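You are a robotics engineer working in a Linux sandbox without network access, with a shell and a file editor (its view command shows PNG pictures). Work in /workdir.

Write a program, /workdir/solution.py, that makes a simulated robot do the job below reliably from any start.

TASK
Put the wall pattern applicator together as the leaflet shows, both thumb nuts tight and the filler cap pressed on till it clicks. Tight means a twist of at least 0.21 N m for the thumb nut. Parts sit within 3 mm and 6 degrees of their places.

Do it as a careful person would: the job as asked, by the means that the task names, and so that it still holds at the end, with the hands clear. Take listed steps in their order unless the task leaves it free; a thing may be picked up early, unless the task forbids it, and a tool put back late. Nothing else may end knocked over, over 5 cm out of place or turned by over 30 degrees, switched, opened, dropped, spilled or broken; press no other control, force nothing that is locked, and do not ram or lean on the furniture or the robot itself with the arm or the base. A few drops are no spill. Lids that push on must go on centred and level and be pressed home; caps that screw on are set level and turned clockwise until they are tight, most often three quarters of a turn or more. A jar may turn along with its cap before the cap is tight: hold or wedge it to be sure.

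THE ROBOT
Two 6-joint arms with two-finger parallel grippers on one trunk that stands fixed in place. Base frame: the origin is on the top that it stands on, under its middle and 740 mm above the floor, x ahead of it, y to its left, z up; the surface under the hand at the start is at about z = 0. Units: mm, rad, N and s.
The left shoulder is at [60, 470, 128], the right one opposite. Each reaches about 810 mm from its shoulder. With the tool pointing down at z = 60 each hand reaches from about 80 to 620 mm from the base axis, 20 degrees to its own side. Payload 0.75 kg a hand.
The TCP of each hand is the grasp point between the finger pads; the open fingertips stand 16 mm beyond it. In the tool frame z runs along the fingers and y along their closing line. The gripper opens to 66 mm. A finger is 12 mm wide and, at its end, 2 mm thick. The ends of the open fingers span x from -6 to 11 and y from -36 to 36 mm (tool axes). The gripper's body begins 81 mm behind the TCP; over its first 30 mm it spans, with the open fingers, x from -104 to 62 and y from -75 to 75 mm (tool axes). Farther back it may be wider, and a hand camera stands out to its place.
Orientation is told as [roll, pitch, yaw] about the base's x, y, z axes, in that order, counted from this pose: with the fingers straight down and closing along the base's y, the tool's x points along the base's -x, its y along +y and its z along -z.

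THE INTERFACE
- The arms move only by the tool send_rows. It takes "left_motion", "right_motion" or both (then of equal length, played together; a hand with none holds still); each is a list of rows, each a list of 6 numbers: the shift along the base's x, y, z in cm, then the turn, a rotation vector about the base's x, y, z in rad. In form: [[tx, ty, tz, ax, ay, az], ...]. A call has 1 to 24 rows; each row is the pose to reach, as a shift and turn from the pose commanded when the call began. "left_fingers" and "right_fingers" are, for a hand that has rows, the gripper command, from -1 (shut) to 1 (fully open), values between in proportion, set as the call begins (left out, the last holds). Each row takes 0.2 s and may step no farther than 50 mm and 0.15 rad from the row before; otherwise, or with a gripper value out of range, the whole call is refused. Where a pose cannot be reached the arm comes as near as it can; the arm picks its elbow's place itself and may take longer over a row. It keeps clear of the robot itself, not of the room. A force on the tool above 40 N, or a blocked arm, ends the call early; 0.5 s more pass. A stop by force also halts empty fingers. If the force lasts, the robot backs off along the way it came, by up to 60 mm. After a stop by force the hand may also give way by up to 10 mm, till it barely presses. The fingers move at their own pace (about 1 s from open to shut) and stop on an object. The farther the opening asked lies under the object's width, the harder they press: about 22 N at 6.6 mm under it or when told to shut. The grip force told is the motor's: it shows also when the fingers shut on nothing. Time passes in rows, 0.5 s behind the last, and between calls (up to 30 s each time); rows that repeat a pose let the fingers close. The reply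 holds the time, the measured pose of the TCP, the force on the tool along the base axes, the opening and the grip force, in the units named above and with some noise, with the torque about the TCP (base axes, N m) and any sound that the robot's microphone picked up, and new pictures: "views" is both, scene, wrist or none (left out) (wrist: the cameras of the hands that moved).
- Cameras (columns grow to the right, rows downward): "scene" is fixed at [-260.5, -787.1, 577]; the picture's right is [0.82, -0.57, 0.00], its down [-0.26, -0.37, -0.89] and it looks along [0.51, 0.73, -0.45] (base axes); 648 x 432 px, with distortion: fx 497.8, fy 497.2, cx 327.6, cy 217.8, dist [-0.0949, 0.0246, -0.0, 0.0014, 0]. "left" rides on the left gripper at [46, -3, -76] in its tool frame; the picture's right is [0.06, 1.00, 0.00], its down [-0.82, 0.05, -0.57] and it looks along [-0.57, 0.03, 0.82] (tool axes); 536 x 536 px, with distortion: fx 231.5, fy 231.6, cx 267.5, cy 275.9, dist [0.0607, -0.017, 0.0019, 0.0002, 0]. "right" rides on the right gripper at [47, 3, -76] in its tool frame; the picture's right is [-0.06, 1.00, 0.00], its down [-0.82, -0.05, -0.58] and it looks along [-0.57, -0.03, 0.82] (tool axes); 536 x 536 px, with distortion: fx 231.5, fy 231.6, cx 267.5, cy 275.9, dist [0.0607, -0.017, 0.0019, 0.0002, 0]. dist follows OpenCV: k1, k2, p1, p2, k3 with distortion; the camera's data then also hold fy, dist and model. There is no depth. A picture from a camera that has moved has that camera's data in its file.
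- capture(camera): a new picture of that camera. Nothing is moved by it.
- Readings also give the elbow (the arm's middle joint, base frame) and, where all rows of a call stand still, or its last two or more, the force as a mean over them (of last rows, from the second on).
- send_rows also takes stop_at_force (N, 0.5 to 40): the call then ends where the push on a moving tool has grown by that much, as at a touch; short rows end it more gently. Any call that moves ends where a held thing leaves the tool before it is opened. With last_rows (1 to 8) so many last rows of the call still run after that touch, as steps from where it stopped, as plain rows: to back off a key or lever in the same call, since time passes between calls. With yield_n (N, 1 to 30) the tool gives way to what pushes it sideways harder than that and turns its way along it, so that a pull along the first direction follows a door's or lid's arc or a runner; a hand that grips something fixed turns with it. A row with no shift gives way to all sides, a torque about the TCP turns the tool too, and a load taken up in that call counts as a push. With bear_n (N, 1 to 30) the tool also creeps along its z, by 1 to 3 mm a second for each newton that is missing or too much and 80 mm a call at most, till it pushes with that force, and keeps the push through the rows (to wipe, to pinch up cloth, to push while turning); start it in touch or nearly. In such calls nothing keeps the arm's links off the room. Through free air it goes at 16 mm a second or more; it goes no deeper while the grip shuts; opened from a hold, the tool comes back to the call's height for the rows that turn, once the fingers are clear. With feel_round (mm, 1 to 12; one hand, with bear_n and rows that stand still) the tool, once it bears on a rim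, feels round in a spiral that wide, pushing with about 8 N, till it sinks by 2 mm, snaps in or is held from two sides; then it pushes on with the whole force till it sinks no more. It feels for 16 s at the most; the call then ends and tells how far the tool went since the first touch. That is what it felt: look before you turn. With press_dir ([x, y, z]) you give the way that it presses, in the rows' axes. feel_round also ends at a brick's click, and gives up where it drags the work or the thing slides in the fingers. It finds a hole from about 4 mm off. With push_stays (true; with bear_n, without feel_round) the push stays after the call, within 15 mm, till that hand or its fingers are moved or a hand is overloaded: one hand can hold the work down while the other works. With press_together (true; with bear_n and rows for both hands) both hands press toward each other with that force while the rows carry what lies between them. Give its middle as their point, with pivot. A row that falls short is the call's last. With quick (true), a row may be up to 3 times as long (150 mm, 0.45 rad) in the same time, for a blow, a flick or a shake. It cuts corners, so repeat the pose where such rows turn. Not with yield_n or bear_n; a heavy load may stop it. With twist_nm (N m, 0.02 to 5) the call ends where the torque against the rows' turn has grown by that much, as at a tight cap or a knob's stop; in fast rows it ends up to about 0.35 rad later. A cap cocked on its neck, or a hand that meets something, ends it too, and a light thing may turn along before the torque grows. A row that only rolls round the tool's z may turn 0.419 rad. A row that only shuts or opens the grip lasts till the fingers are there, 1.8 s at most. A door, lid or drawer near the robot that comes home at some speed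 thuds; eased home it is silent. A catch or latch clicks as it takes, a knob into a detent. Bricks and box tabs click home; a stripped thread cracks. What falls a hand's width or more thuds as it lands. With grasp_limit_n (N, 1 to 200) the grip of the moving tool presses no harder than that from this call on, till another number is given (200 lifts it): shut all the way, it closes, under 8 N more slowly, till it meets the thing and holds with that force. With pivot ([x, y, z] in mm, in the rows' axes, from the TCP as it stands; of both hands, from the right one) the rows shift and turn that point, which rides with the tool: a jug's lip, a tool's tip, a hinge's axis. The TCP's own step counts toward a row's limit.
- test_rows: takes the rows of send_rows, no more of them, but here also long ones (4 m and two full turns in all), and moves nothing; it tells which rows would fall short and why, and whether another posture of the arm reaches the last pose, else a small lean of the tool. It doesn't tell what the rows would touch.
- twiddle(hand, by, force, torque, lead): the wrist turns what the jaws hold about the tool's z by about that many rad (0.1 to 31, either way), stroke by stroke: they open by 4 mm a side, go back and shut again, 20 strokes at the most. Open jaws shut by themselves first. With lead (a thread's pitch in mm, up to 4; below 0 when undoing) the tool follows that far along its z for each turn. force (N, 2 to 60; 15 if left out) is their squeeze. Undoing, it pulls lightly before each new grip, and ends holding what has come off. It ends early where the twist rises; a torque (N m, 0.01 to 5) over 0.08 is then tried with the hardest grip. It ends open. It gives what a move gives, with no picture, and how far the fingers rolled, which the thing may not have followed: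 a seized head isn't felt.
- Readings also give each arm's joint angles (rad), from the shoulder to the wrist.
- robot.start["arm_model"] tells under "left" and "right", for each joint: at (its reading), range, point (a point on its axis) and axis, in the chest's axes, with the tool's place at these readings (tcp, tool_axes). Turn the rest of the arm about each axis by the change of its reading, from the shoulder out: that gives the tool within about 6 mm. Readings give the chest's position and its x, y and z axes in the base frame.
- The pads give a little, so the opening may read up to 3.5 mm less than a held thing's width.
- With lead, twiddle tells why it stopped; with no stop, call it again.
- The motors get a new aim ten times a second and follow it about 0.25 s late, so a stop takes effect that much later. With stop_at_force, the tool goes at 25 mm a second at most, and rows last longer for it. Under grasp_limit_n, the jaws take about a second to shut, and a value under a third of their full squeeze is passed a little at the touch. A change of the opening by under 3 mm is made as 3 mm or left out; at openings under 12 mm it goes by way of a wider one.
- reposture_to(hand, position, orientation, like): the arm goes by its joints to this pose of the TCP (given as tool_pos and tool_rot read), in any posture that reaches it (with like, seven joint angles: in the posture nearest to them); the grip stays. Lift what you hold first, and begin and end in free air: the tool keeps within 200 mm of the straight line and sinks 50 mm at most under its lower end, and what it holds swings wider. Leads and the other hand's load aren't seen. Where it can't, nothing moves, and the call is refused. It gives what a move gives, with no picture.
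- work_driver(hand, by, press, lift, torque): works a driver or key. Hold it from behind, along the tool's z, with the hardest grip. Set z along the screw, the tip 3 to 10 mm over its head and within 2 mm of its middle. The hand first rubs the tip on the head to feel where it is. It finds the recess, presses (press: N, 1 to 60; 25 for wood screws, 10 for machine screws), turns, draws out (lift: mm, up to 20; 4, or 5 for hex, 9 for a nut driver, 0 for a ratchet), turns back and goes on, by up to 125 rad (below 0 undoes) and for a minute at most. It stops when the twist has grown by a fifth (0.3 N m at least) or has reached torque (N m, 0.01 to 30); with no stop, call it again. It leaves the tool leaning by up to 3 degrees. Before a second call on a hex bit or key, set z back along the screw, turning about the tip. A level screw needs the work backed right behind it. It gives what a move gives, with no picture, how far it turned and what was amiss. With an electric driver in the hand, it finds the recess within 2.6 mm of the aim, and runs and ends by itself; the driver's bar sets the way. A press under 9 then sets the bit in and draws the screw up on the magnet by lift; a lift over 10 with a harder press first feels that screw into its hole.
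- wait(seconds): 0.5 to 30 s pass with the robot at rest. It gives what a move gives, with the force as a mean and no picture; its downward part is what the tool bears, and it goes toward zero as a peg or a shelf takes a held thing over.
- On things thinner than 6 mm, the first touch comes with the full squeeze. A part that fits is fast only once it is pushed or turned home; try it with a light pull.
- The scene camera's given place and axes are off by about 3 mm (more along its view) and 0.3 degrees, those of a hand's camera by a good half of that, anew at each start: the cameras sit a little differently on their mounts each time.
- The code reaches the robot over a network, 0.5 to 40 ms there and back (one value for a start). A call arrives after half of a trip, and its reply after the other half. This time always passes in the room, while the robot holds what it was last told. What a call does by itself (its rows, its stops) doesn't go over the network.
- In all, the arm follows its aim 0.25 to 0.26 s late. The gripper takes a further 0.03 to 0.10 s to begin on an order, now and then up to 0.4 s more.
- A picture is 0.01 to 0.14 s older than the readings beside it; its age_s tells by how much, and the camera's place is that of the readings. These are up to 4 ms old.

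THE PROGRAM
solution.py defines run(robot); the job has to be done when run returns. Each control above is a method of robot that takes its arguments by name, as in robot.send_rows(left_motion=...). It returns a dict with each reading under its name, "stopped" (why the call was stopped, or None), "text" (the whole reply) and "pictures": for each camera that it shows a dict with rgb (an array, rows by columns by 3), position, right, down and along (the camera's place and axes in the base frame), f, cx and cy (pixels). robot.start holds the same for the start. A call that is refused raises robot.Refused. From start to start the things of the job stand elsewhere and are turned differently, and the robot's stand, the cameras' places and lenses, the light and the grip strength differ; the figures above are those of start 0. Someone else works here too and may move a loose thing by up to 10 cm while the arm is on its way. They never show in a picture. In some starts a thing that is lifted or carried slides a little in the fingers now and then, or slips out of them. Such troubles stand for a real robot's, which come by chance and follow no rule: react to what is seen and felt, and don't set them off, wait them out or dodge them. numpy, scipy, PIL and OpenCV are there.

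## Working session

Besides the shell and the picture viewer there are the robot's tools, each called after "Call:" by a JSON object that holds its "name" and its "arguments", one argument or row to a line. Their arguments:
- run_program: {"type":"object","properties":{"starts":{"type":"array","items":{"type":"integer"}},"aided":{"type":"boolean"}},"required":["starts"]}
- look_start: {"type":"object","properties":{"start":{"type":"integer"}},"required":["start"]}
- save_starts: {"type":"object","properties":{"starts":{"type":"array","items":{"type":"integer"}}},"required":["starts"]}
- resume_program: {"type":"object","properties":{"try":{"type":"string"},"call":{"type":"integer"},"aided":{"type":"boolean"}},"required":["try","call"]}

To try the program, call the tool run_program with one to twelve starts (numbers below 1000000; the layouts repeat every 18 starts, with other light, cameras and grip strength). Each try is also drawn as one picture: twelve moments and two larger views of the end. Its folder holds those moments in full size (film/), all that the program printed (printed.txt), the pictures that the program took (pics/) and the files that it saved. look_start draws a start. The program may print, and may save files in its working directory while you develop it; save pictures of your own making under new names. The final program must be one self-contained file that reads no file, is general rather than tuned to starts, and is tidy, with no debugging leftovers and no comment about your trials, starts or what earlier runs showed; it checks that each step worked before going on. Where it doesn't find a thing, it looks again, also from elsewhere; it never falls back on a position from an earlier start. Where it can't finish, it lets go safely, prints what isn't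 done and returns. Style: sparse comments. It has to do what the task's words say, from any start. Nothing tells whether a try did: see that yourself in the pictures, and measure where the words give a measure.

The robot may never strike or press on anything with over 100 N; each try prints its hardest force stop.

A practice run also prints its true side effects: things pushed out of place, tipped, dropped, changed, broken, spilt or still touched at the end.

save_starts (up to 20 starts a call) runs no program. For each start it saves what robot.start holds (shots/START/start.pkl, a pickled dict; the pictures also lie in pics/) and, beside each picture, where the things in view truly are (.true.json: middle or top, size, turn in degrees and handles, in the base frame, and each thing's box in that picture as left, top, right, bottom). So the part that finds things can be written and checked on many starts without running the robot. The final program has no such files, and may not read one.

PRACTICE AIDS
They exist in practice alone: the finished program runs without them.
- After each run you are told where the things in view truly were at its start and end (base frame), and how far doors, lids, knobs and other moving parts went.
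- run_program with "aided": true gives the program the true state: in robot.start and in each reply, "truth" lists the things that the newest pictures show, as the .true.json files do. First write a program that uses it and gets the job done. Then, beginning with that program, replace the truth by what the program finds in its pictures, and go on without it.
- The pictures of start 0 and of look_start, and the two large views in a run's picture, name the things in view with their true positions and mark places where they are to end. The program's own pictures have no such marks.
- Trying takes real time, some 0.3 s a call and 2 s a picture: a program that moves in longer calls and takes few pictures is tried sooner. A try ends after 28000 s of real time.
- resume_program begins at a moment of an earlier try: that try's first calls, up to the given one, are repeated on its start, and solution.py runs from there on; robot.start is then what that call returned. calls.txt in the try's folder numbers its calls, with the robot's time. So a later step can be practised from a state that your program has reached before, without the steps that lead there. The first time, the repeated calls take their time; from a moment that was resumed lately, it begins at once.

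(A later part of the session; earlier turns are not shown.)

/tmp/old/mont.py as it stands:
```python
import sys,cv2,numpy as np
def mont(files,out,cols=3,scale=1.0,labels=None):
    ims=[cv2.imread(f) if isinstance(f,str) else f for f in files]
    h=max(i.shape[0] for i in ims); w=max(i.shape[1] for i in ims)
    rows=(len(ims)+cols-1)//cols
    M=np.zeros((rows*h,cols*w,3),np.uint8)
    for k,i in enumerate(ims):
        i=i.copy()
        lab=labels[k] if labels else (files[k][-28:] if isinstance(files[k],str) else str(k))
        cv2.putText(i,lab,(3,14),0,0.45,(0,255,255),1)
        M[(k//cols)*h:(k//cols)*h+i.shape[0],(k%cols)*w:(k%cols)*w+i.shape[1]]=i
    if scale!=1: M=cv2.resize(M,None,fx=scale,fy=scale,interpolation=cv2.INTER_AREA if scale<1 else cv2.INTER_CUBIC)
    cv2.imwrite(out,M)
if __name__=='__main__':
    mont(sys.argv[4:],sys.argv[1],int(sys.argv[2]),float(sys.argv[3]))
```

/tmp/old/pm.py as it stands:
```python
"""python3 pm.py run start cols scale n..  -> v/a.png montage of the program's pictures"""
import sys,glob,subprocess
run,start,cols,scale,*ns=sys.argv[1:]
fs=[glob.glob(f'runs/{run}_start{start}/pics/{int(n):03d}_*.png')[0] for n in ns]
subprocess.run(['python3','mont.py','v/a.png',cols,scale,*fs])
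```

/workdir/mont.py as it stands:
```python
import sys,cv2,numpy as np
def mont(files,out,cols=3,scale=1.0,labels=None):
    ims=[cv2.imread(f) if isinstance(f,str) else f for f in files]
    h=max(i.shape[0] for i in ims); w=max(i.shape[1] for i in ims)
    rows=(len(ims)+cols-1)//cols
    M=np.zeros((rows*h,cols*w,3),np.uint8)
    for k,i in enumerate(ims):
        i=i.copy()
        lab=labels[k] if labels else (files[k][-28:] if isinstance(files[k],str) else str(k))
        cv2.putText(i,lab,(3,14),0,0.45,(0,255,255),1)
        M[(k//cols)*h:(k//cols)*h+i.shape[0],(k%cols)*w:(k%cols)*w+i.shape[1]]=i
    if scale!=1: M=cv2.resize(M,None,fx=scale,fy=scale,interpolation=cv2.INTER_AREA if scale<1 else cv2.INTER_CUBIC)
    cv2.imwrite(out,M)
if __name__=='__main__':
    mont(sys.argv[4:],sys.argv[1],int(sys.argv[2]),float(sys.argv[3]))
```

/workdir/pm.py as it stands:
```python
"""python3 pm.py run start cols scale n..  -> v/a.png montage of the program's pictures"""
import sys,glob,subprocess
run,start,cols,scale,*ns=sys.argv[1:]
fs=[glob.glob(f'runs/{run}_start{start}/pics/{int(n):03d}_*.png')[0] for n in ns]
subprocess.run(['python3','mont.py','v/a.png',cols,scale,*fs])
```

View /workdir/runs/052_start6014/film.png

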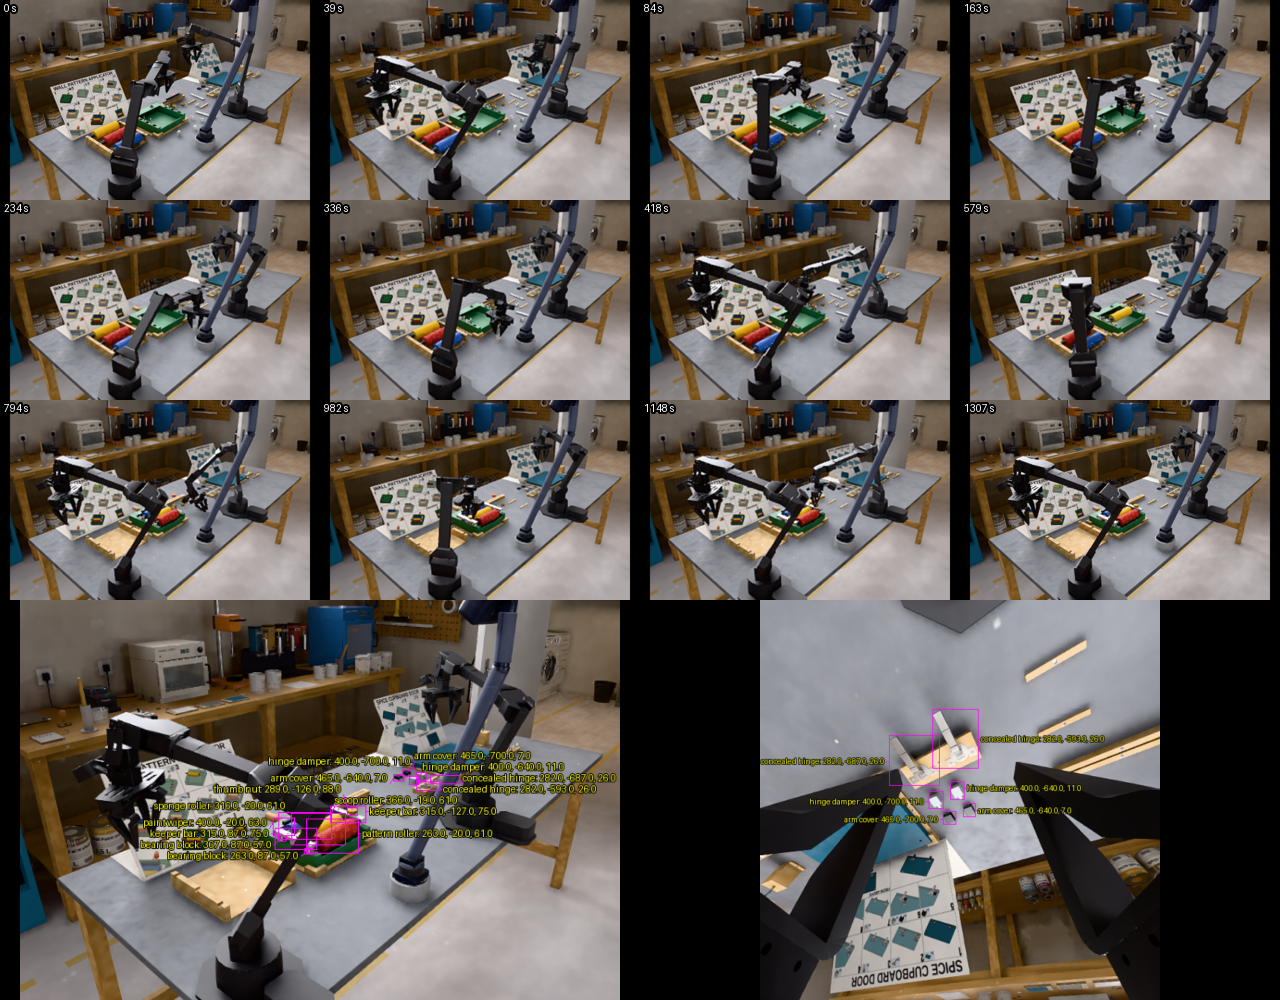

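View /workdir/runs/052_start6017/film.png

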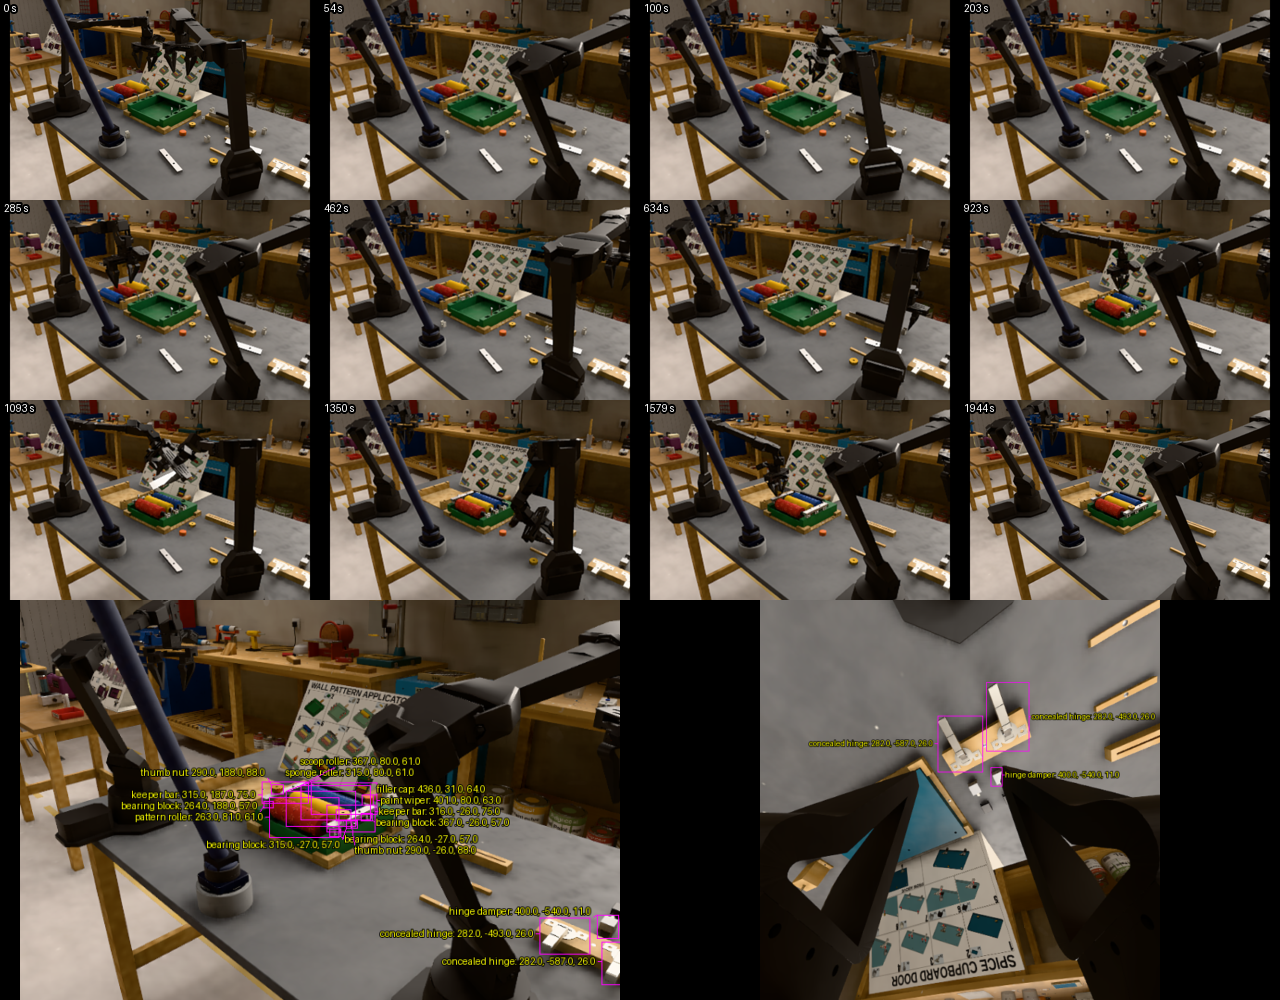

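```bash
cd /workdir && python3 mont.py v/a.png 3 0.9 runs/052_start6014/pics/712_right.png runs/052_start6014/pics/726_right.png runs/052_start6016/pics/791_right.png runs/052_start6016/pics/806_right.png runs/052_start6011/pics/752_right.png runs/052_start6011/pics/767_right.png 2>/dev/null; for s in 6009 6010 6011 6012 6013 6014 6015 6016 6017 6018; do echo $s $(grep -ci click runs/052_start$s/calls.txt) $(grep -ci "thud\|crack" runs/052_start$s/calls.txt); done; tail -25 runs/052_start6014/calls.txt | cut -c1-200; ls runs/052_start6017/pics | grep png | sort -n | tail -12 | tr '\n' ' '
```

```text
6009 0 0
6010 0 0
6011 0 0
6012 0 0
6013 0 0
6014 0 0
6015 0 0
6016 0 0
6017 0 0
6018 0 0
651 1269.1 s send_rows
652 1270.5 s send_rows
653 1271.6 s send_rows
654 1272.3 s send_rows
655 1273.3 s send_rows
656 1274.8 s send_rows
657 1274.8 s capture
658 1276.7 s send_rows
659 1279.2 s send_rows
660 1281.8 s send_rows
661 1284.3 s send_rows
662 1286.8 s send_rows
663 1289.3 s send_rows
664 1291.9 s send_rows
665 1293.4 s send_rows
666 1294.5 s send_rows
667 1295.7 s send_rows
668 1296.4 s send_rows
669 1298.1 s send_rows
670 1299.6 s send_rows
671 1299.7 s capture
672 1300.5 s send_rows
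673 1301.2 s send_rows
674 1306.7 s send_rows
675 1307.4 s send_rows
857_left.png 869_left.png 925_left.png 928_right.png 930_right.png 942_right.png 1002_right.png 1008_left.png 1010_left.png 1023_left.png 1035_left.png 1049_left.png 
```

View /workdir/v/a.png

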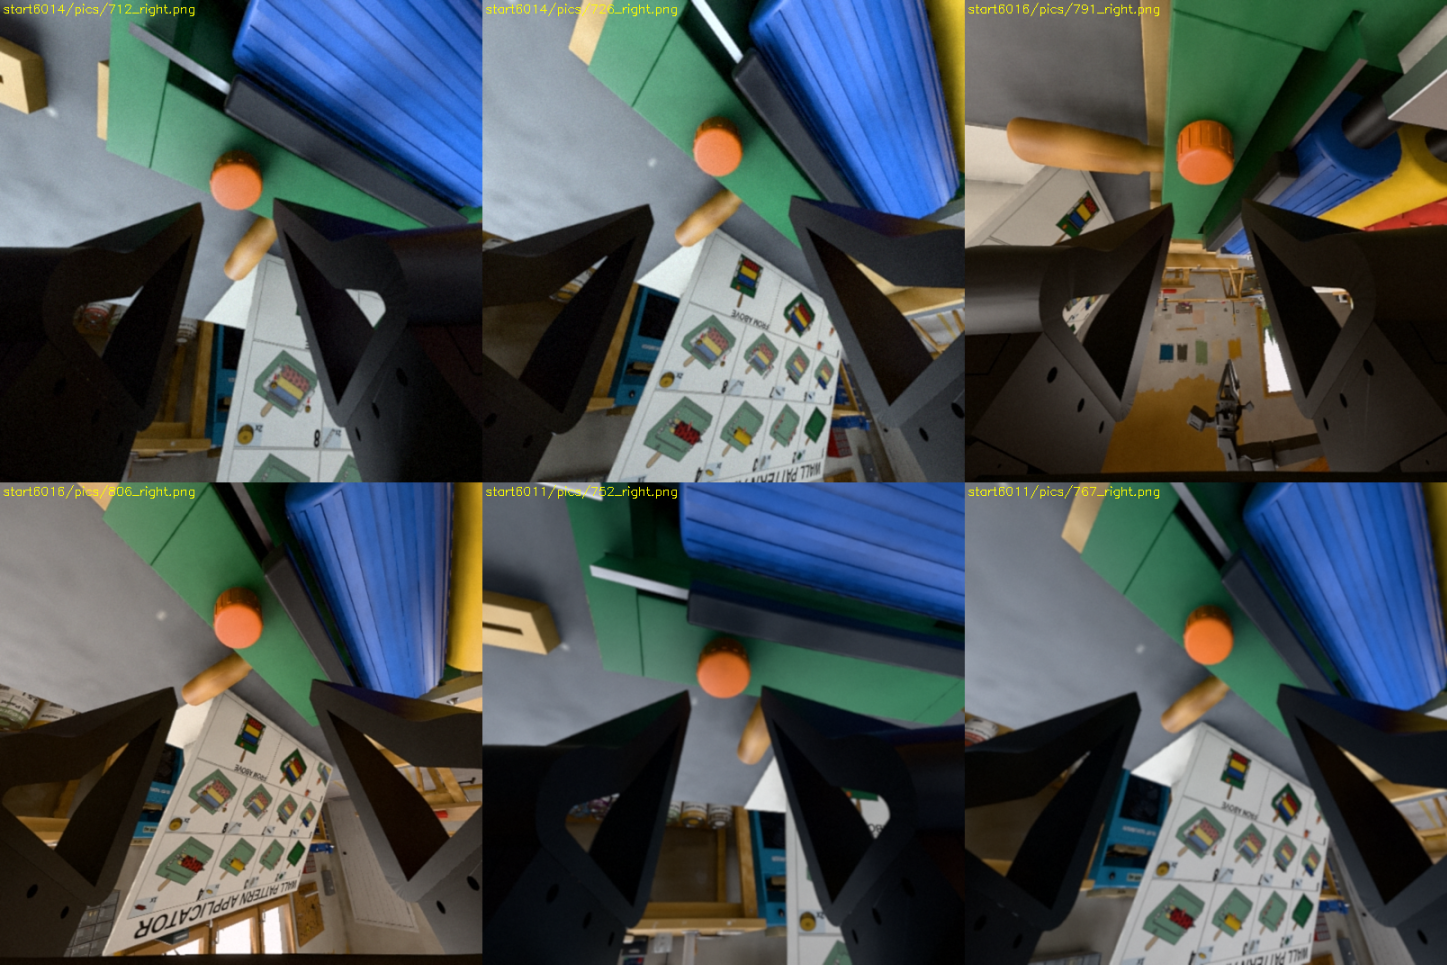

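```bash
cd /workdir && ls runs/052_start6016/pics | grep png | sort -n | tail -18 | tr '\n' ' '; echo; ls runs/052_start6011/pics | grep png | sort -n | tail -34 | tr '\n' ' '; echo; python3 pm.py 052 6016 3 0.8 685 697 757 759 761 777 2>/dev/null; cp v/a.png v/b.png; sed -n 1,474p p/7_job2.py | sed -n '311,474p'
```

```text
547_right.png 565_right.png 567_right.png 569_right.png 581_right.png 595_left.png 597_left.png 609_left.png 679_left.png 682_right.png 685_right.png 697_right.png 757_right.png 759_right.png 761_right.png 777_right.png 791_right.png 806_right.png 
406_left.png 408_left.png 419_left.png 434_left.png 439_right.png 441_right.png 453_right.png 456_left.png 475_right.png 477_right.png 479_right.png 481_right.png 492_right.png 512_right.png 515_right.png 517_right.png 529_right.png 543_right.png 545_right.png 547_right.png 562_right.png 576_left.png 578_left.png 592_left.png 642_left.png 645_right.png 647_right.png 659_right.png 722_right.png 724_right.png 726_right.png 738_right.png 752_right.png 767_right.png 
    def screw_down(self, arm, seat, goal):
        """Runs the nut down its stud stroke by stroke until it meets the bar, then tightens it."""
        nut, turned, stops = arm.load, 0, 0
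        arm.lower(5)
        arm.load, nut.pose = None, goal
        while turned < 56 and stops < 3:
            start, met = arm.q[5], False
            try:
                arm.roll(2.7 - SIDE[arm.side] * start, 0.4 if turned < 27 else 0.23, twist_nm=0.12)
            except Trouble:
                met = True
            turned, stops = turned + max(1, abs(arm.q[5] - start)), stops + met
            nut.fast = turned > 6
            trace_log("stroke", turned, apply(inv(goal) @ arm.tool(), TIPS), arm.width, met, arm.stopped)
            if met or turned < 6:
                arm.relax()
            for torque in (0.3, 0.3, 0.28, 0.25) if met else ():
                self.regrip(arm, nut, seat, goal, -1.0, 0)
                tight = arm.tighten(torque)
                trace_log("tight", torque, say(arm), apply(inv(goal) @ arm.tool(), TIPS), truth_near(nut.middle))
                if tight:
                    return
            self.regrip(arm, nut, seat, goal, -2.7, 2)
        nut.fast = stops > 0
        raise Trouble("the nut does not get tight" if nut.fast else "the nut does not take the thread")

    def regrip(self, arm, nut, seat, goal, wrist, within):
        """Lets go of the nut, winds the wrist back to that angle and grips it again, upright and centred."""
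        width, centre = arm.hold.width, goal[:3, 3] + 24 * Z
        for _ in range(3):
            with suppress(Trouble):
                if arm.width < width + 8:
                    arm.grip(width + 12)
                astray = norm(arm.tool()[:3, 3] - centre) > 5
                if astray:
                    arm.withdraw(25)
                arm.roll(wrist - SIDE[arm.side] * arm.q[5], 0.4, opening=width + 12)
                upright = placed(turn(np.cross(arm.tool()[:3, 2], -Z)) @ arm.tool(), centre)
                for z in (20, 4) if astray else ():
                    arm.line(shift(z=z) @ upright, 10)
                if astray or norm((apply(arm.tool(), TIPS) - centre)[:2]) > within:
                    arm.align(upright, PADS, 0.7)
                arm.grip(0)
                if arm.width > width - 4:
                    return
            self.release(arm, 12)
            self.locate(arm, nut, seat)
        raise Trouble("the fingers do not get hold of the nut")

    def press_home(self, arm, cap, seat):
        """Presses on the middle of the cap with the shut fingertips until it clicks."""
        for _ in range(4):
            if arm.clicked:
                break
            self.locate(arm, cap, seat)
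            top = apply(cap.pose, (0, 0, 16))
            tool = min((placed(outward(heading(arm, top), tilt * DEG), top) @ shift(*-FINGER[1])
                        for tilt in (15, 25, 35, 45)), key=lambda M: strain(arm, M) or np.inf)
            self.travel(arm, shift(z=20) @ tool, opening=0)
            with suppress(Trouble):
                arm.align(shift(z=5) @ tool, FINGER[1])
                arm.slide(-7 * Z)
                while not arm.clicked and arm.force[2] < 37 and apply(arm.tool(), FINGER[1])[2] > top[2] - 9:
                    arm.play([arm.aim() + arm.spring(FINGER[1], -4 * Z)] * 3)
                    trace_log("press", apply(arm.tool(), FINGER[1]) - top, arm.force, say(arm))
            with suppress(Trouble):
                arm.relax()
                arm.withdraw(35)
                arm.grip(66)
        cap.fast = arm.clicked
        if not cap.fast:
            raise Trouble("the cap does not click")

    def locate(self, arm, part, seat, within=12.0):
        """Looks, if need be from several sides, at a part in its seat; tells whether it is down within so many mm."""
        start, views, cloud = arm.tool(), [], part.shape.cloud
        blinds, play = self.blinds(part), 2 if part.kind is WIPER else 0.6
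        berths = [shift(z=z) for z in (0, 3, 6, 9)] + misfits(part.kind)
        tip = 0.07 * Y * (part.kind is WIPER) + 0.05 * X * (part.kind in ROLLERS)
        for aside in 0, 45, -45:
            if aside:
                with suppress(Trouble):
                    self.travel(arm, shift(z=30) @ start @ shift(30 * part.kind.long, aside), opening=66)
            views.append(arm.look())
            if not aside:
                goal = self.see_frame(views[0]) @ seat
            if not aside and part.kind is WIPER:  # seen on edge, it hardly shows whether it is level
                continue
            guesses = [goal @ M @ shift(z=8) @ turn(k * tip) @ shift(z=-8) for M in berths
                       for k in ((0, -1, 1) if tip.any() else (0,))]
            found = best_fit(part.shape, guesses, views, [0.6, play, 4, 0.03, 0.03, 0.02], blinds=blinds)
            rise = (apply(found.pose, cloud) - apply(goal, cloud))[:, 2]
            down = rise.max() < within and np.ptp(rise) < 8
            trace_log("seen", part, views[-1], found, log(inv(goal) @ found.pose))
            if found.score > 0.5 and down and rise.max() > -4:
                break
        trace_log("truth", truth_near(apply(goal, part.shape.middle)))
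        part.pose = found.pose
        if found.score < 0.45:
            part.known = part.fast = False
            raise Trouble("it is not at its place")
        return down

    def seat(self, part, seat):
        arm, seat = self.fetch(part, seat)
        goal = self.insert(arm, seat)
        if part.kind is NUT:
            self.screw_down(arm, seat, goal)
        else:
            with suppress(Trouble):
                self.sink(arm, goal)
        self.release(arm, 6)
        if part.kind is CAP:
            self.press_home(arm, part, seat)
        if not self.locate(arm, part, seat, 6 if part.kind.long else 3.5):
            raise Trouble("it is not all the way down")
        part.pose, part.seated = self.frame @ seat, True

    def mount(self, kind, seat):
        """Puts a part of that kind into the seat, trying again after a mishap."""
        point, self.snags = apply(self.frame @ seat, (0, 0, 0)), []
        for attempt in range(16):
            loose = [part for part in self.parts if part.kind is kind and not part.seated]
            part = min(loose, key=lambda part: (part.known, norm(part.middle - point) if part.known else 0))
            self.daring = min(4, max(0, attempt - 1))
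            try:
                return self.seat(part, seat)
            except Trouble as trouble:
                trace_log("TROUBLE", kind.name, trouble)
                if attempt == 15 or part.fast:
                    raise
                print(f"Trying the {kind.name} again: {trouble}")
                self.snags.append(self.goal)
                self.empty_hands()

    def empty_hands(self):
        """Backs the hands out and sets down what they hold."""
        for arm in sorted(self.arms, key=lambda arm: arm.load is not None):
            with suppress(Trouble):
                if not arm.parked:
                    arm.relax()
                    if not arm.load:
                        arm.grip(min(66, arm.width + 8))
                    if self.gap(arm, arm.tool(), self.things(arm.load)) < 15:
                        arm.withdraw(35)
            if arm.load:
                self.set_aside(arm)

    def set_aside(self, arm):
        """Sets the load down on free table, else where it came from, else right below."""
        part = arm.load
        rest = max(part.kind.rests, key=lambda M: -(M @ inv(arm.held))[2, 2] + 0.3 * M[2, 2])
        free, back = [M @ rest for M in self.places(part, rest)], [] if arm.origin is None else [arm.origin]
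        for poses in (back, free) if part.kind in ROLLERS else (free, back):
            for move in self.some(part, (move for move in self.moves([arm.hold], poses) if move.arm is arm), 2):
                with suppress(Trouble):
                    if arm.load:
                        self.put_down(arm, move.end)
        if arm.load:
            part.known = False
            with suppress(Trouble):
                self.let_down(arm, 4)
        if arm.load:
            raise Trouble("there is nowhere to set it down")
```

View /workdir/v/b.png

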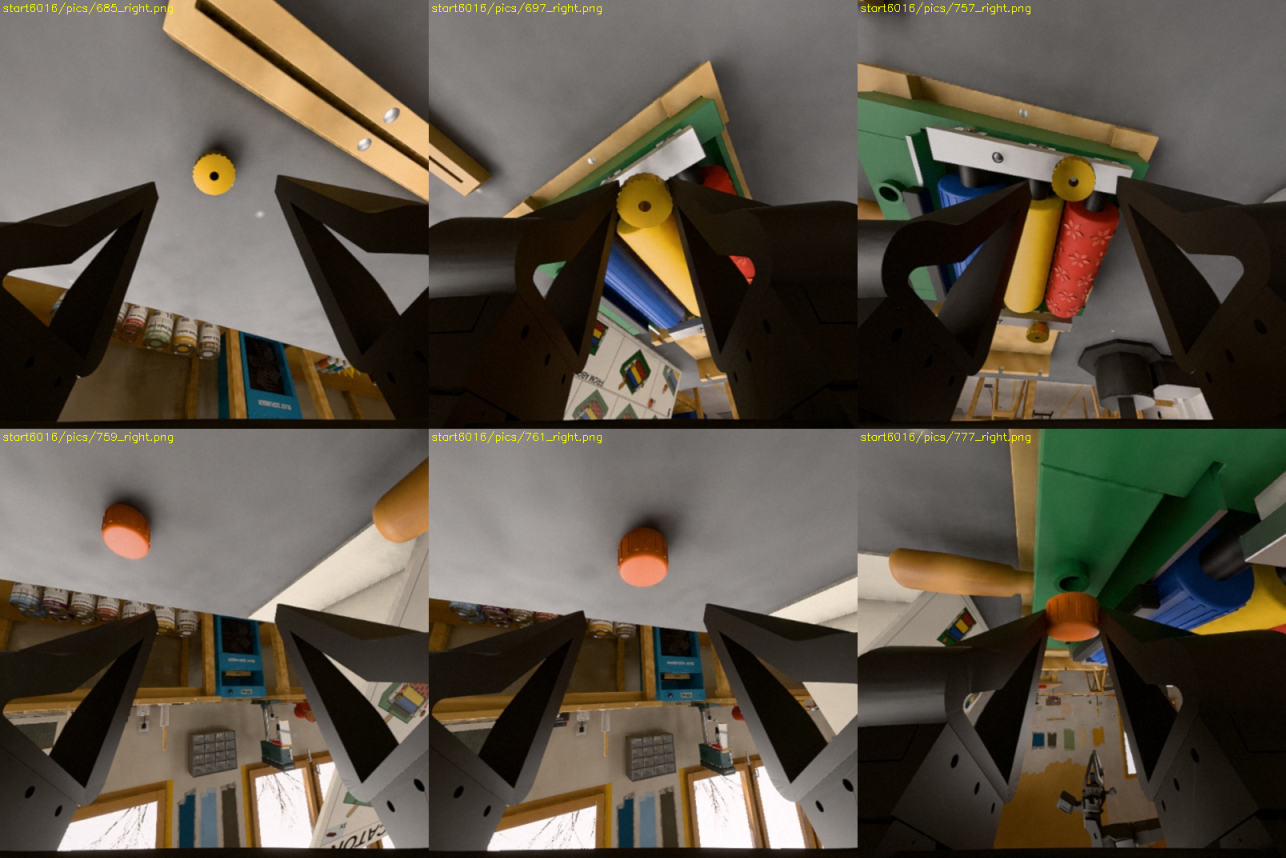

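```bash
cd /workdir && python3 pm.py 052 6011 2 1.1 419 434 456 492 2>/dev/null; grep -n "#" solution.py | cut -c1-170; echo; grep -n "trace_log\|truth\|start [0-9]\|TODO\|debug" solution.py; python3 -m pyflakes solution.py 2>&1 | head; awk 'length>120' solution.py | wc -l; head -30 solution.py; tail -22 solution.py
```

```text
28:# ---------------------------------------------------------------- poses
79:# ---------------------------------------------------------------- kinematics
86:STIFFNESS = np.array([43, 265, 190, 78, 37, 10.4])  # N m per rad
145:# ---------------------------------------------------------------- one arm
165:        self.checks = 2  # how many moves have borne out the commanded pose
166:        self.fix = np.zeros(15)  # joint offsets, base shift, flange error
169:        self.load = self.hold = None  # the part in the fingers and how it was taken
170:        self.held = self.origin = None  # its pose in the tool's axes and where it came from
370:# ---------------------------------------------------------------- shapes
519:# ---------------------------------------------------------------- pictures
522:        "green": (95, 70, 0.15), "blue": (205, 35, 0.45)}  # first hue, span, least saturation
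614:        pale |= grey & (table.max(2) > 215) & (abs(value - 1) > 0.06)  # on a glaring table, shade gives things away
623:# ---------------------------------------------------------------- fitting shapes to pictures
717:# ---------------------------------------------------------------- the kit
719:TOP = 56  # the frame's top above the table
720:RAIL = 107  # pockets and studs lie this far to each side
722:TABLE = np.array([-385, 415])  # its rear and front edges, from the frame on the jig
829:# ---------------------------------------------------------------- calibration
928:# ---------------------------------------------------------------- parts and ways to hold them
952:        self.entry, self.loose = entry, loose  # it enters its seat so far and is let go so far above it
954:        self.cues = [(patch, shape.middle)]  # what gives it away when it lies askew, and where on it that is
959:        self.landings = [(rest, self.grounded(turn(tip) @ rest))  # set down askew, it falls into its rest
996:WIPER.cues.append((Patch("dark", 138, 14, 5), 39 * Z))  # its spine; the blade mirrors whatever is near
1014:        self.last = None  # where it was found at first, or last held
1146:# ---------------------------------------------------------------- finding things
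1169:                tints[beyond] = np.arange(len(TINTS)) == TINTS["bare"]  # the room would pass for parts
1327:    # end for end, a small part has much the same outline; the edges within it decide
1333:# ---------------------------------------------------------------- the job
1367:        self.decoys = {}  # for each tint, where other things have it
1368:        self.letdowns = []  # where a kind of part seemed to be and was not
1369:        self.snags = []  # the arms' goals when something went wrong
1370:        self.daring = 0  # by how many mm the hand may now come closer to other things
1391:    # ---- getting to know the place
1443:            found = [(merit - 0.1 * (apart(pose, self.frame)[0] > 555), pose)  # that far off lie other jobs' things
1500:            if kind is NUT:  # between the rollers its tint does not stand out
1533:    # ---- moving about
1605:    # ---- planning
1757:    # ---- handling
1794:        for other in filter(part.meets, alike):  # one thing was taken for two
1826:        slop = 20 * max(0, 1.2 - arm.q[2]) * arm.reaches(shift(*50 * way) @ tool)  # a stretched arm rests less exactly
1828:        # the thin blade is caught only with the tips on the table
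1831:            # a finger may have landed on something beside the part
1944:                # what is measured depends a little on the posture, so a move that comes up again is kept
1959:    # ---- putting parts in
2130:            if not aside and part.kind is WIPER:  # seen on edge, it hardly shows whether it is level

python3.13: No module named pyflakes
0
"""Assembles the wall pattern applicator with two arms and their wrist cameras.

Lengths are in mm, angles in rad, poses are 4x4 matrices in the base frame.
"""
import copy
import itertools
import math
import re
from collections import namedtuple
from contextlib import suppress
from functools import cached_property, lru_cache

import cv2
import numpy as np
from scipy.optimize import least_squares
from scipy.spatial import ConvexHull, KDTree
from scipy.spatial.transform import Rotation

X, Y, Z = np.eye(3)
DEG = math.pi / 180
norm = np.linalg.norm


class Trouble(Exception):
    """A step did not work out."""


# ---------------------------------------------------------------- poses

def shift(x=0.0, y=0.0, z=0.0):
            part.known = False
            with suppress(Trouble):
                self.let_down(arm, 4)
        if arm.load:
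            raise Trouble("there is nowhere to set it down")


def run(robot):
    job, done = Job(robot), 0
    try:
        job.prepare()
        for kind, seat in STEPS:
            job.mount(kind, seat)
            done += 1
    except Trouble as trouble:
        print(f"Stopped: {trouble}. Not done:", ", ".join(kind.name for kind, _ in STEPS[done:]))
    if job.frame is not None:
        with suppress(Trouble):
            job.empty_hands()
        for arm in job.arms:
            with suppress(Trouble):
                job.park(arm)
```

View /workdir/v/a.png

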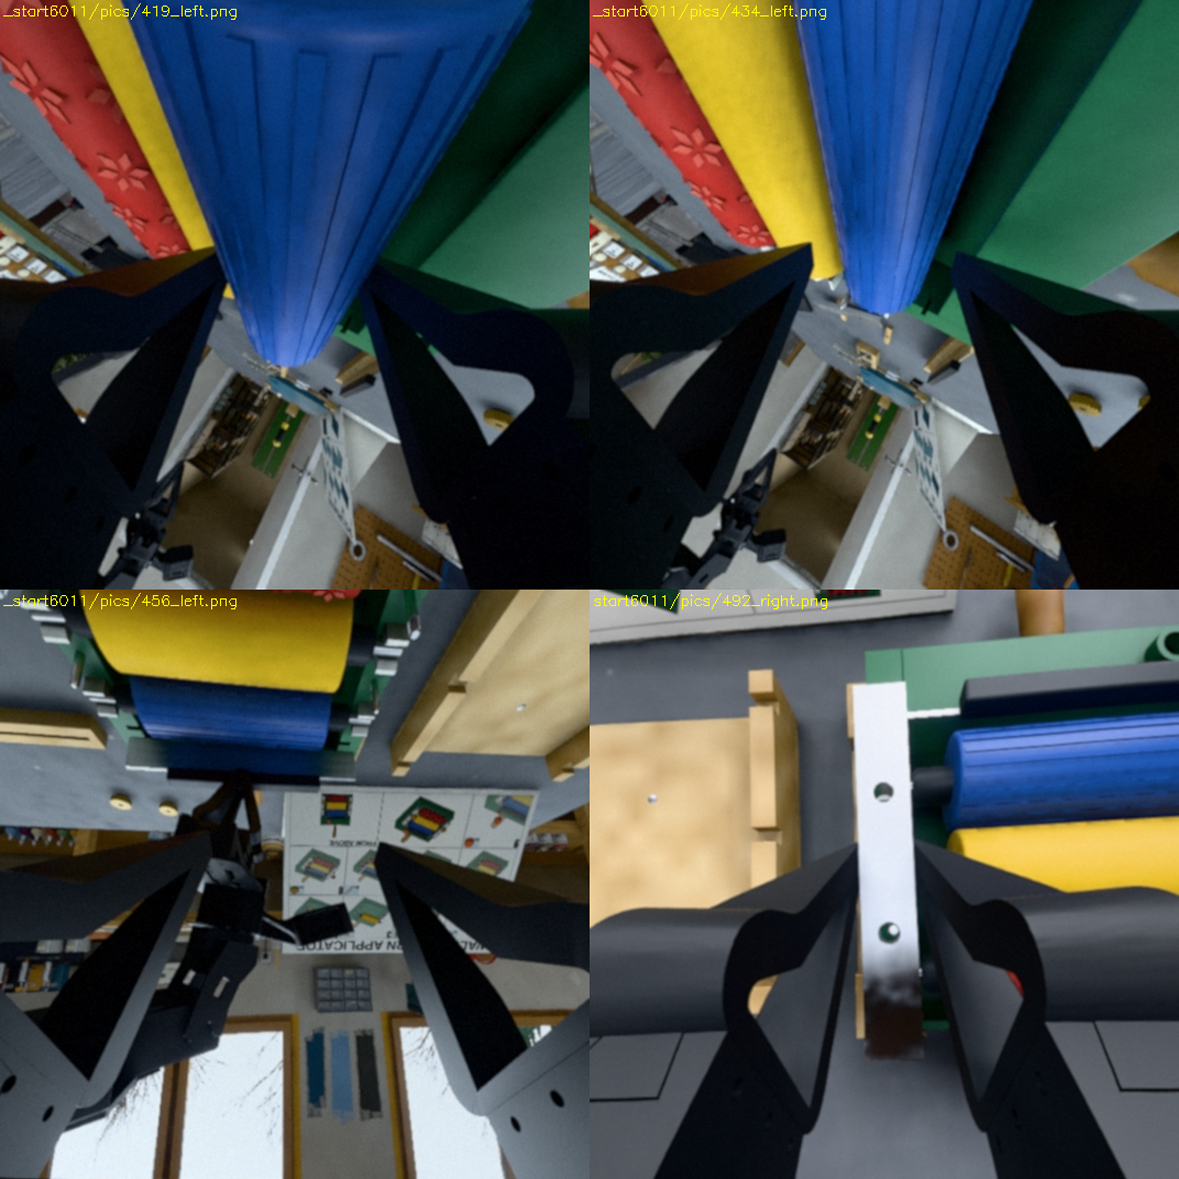

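```bash
cd /workdir && cmp solution.py runs/052_start6018/solution.py && echo same
```

```text
same
```

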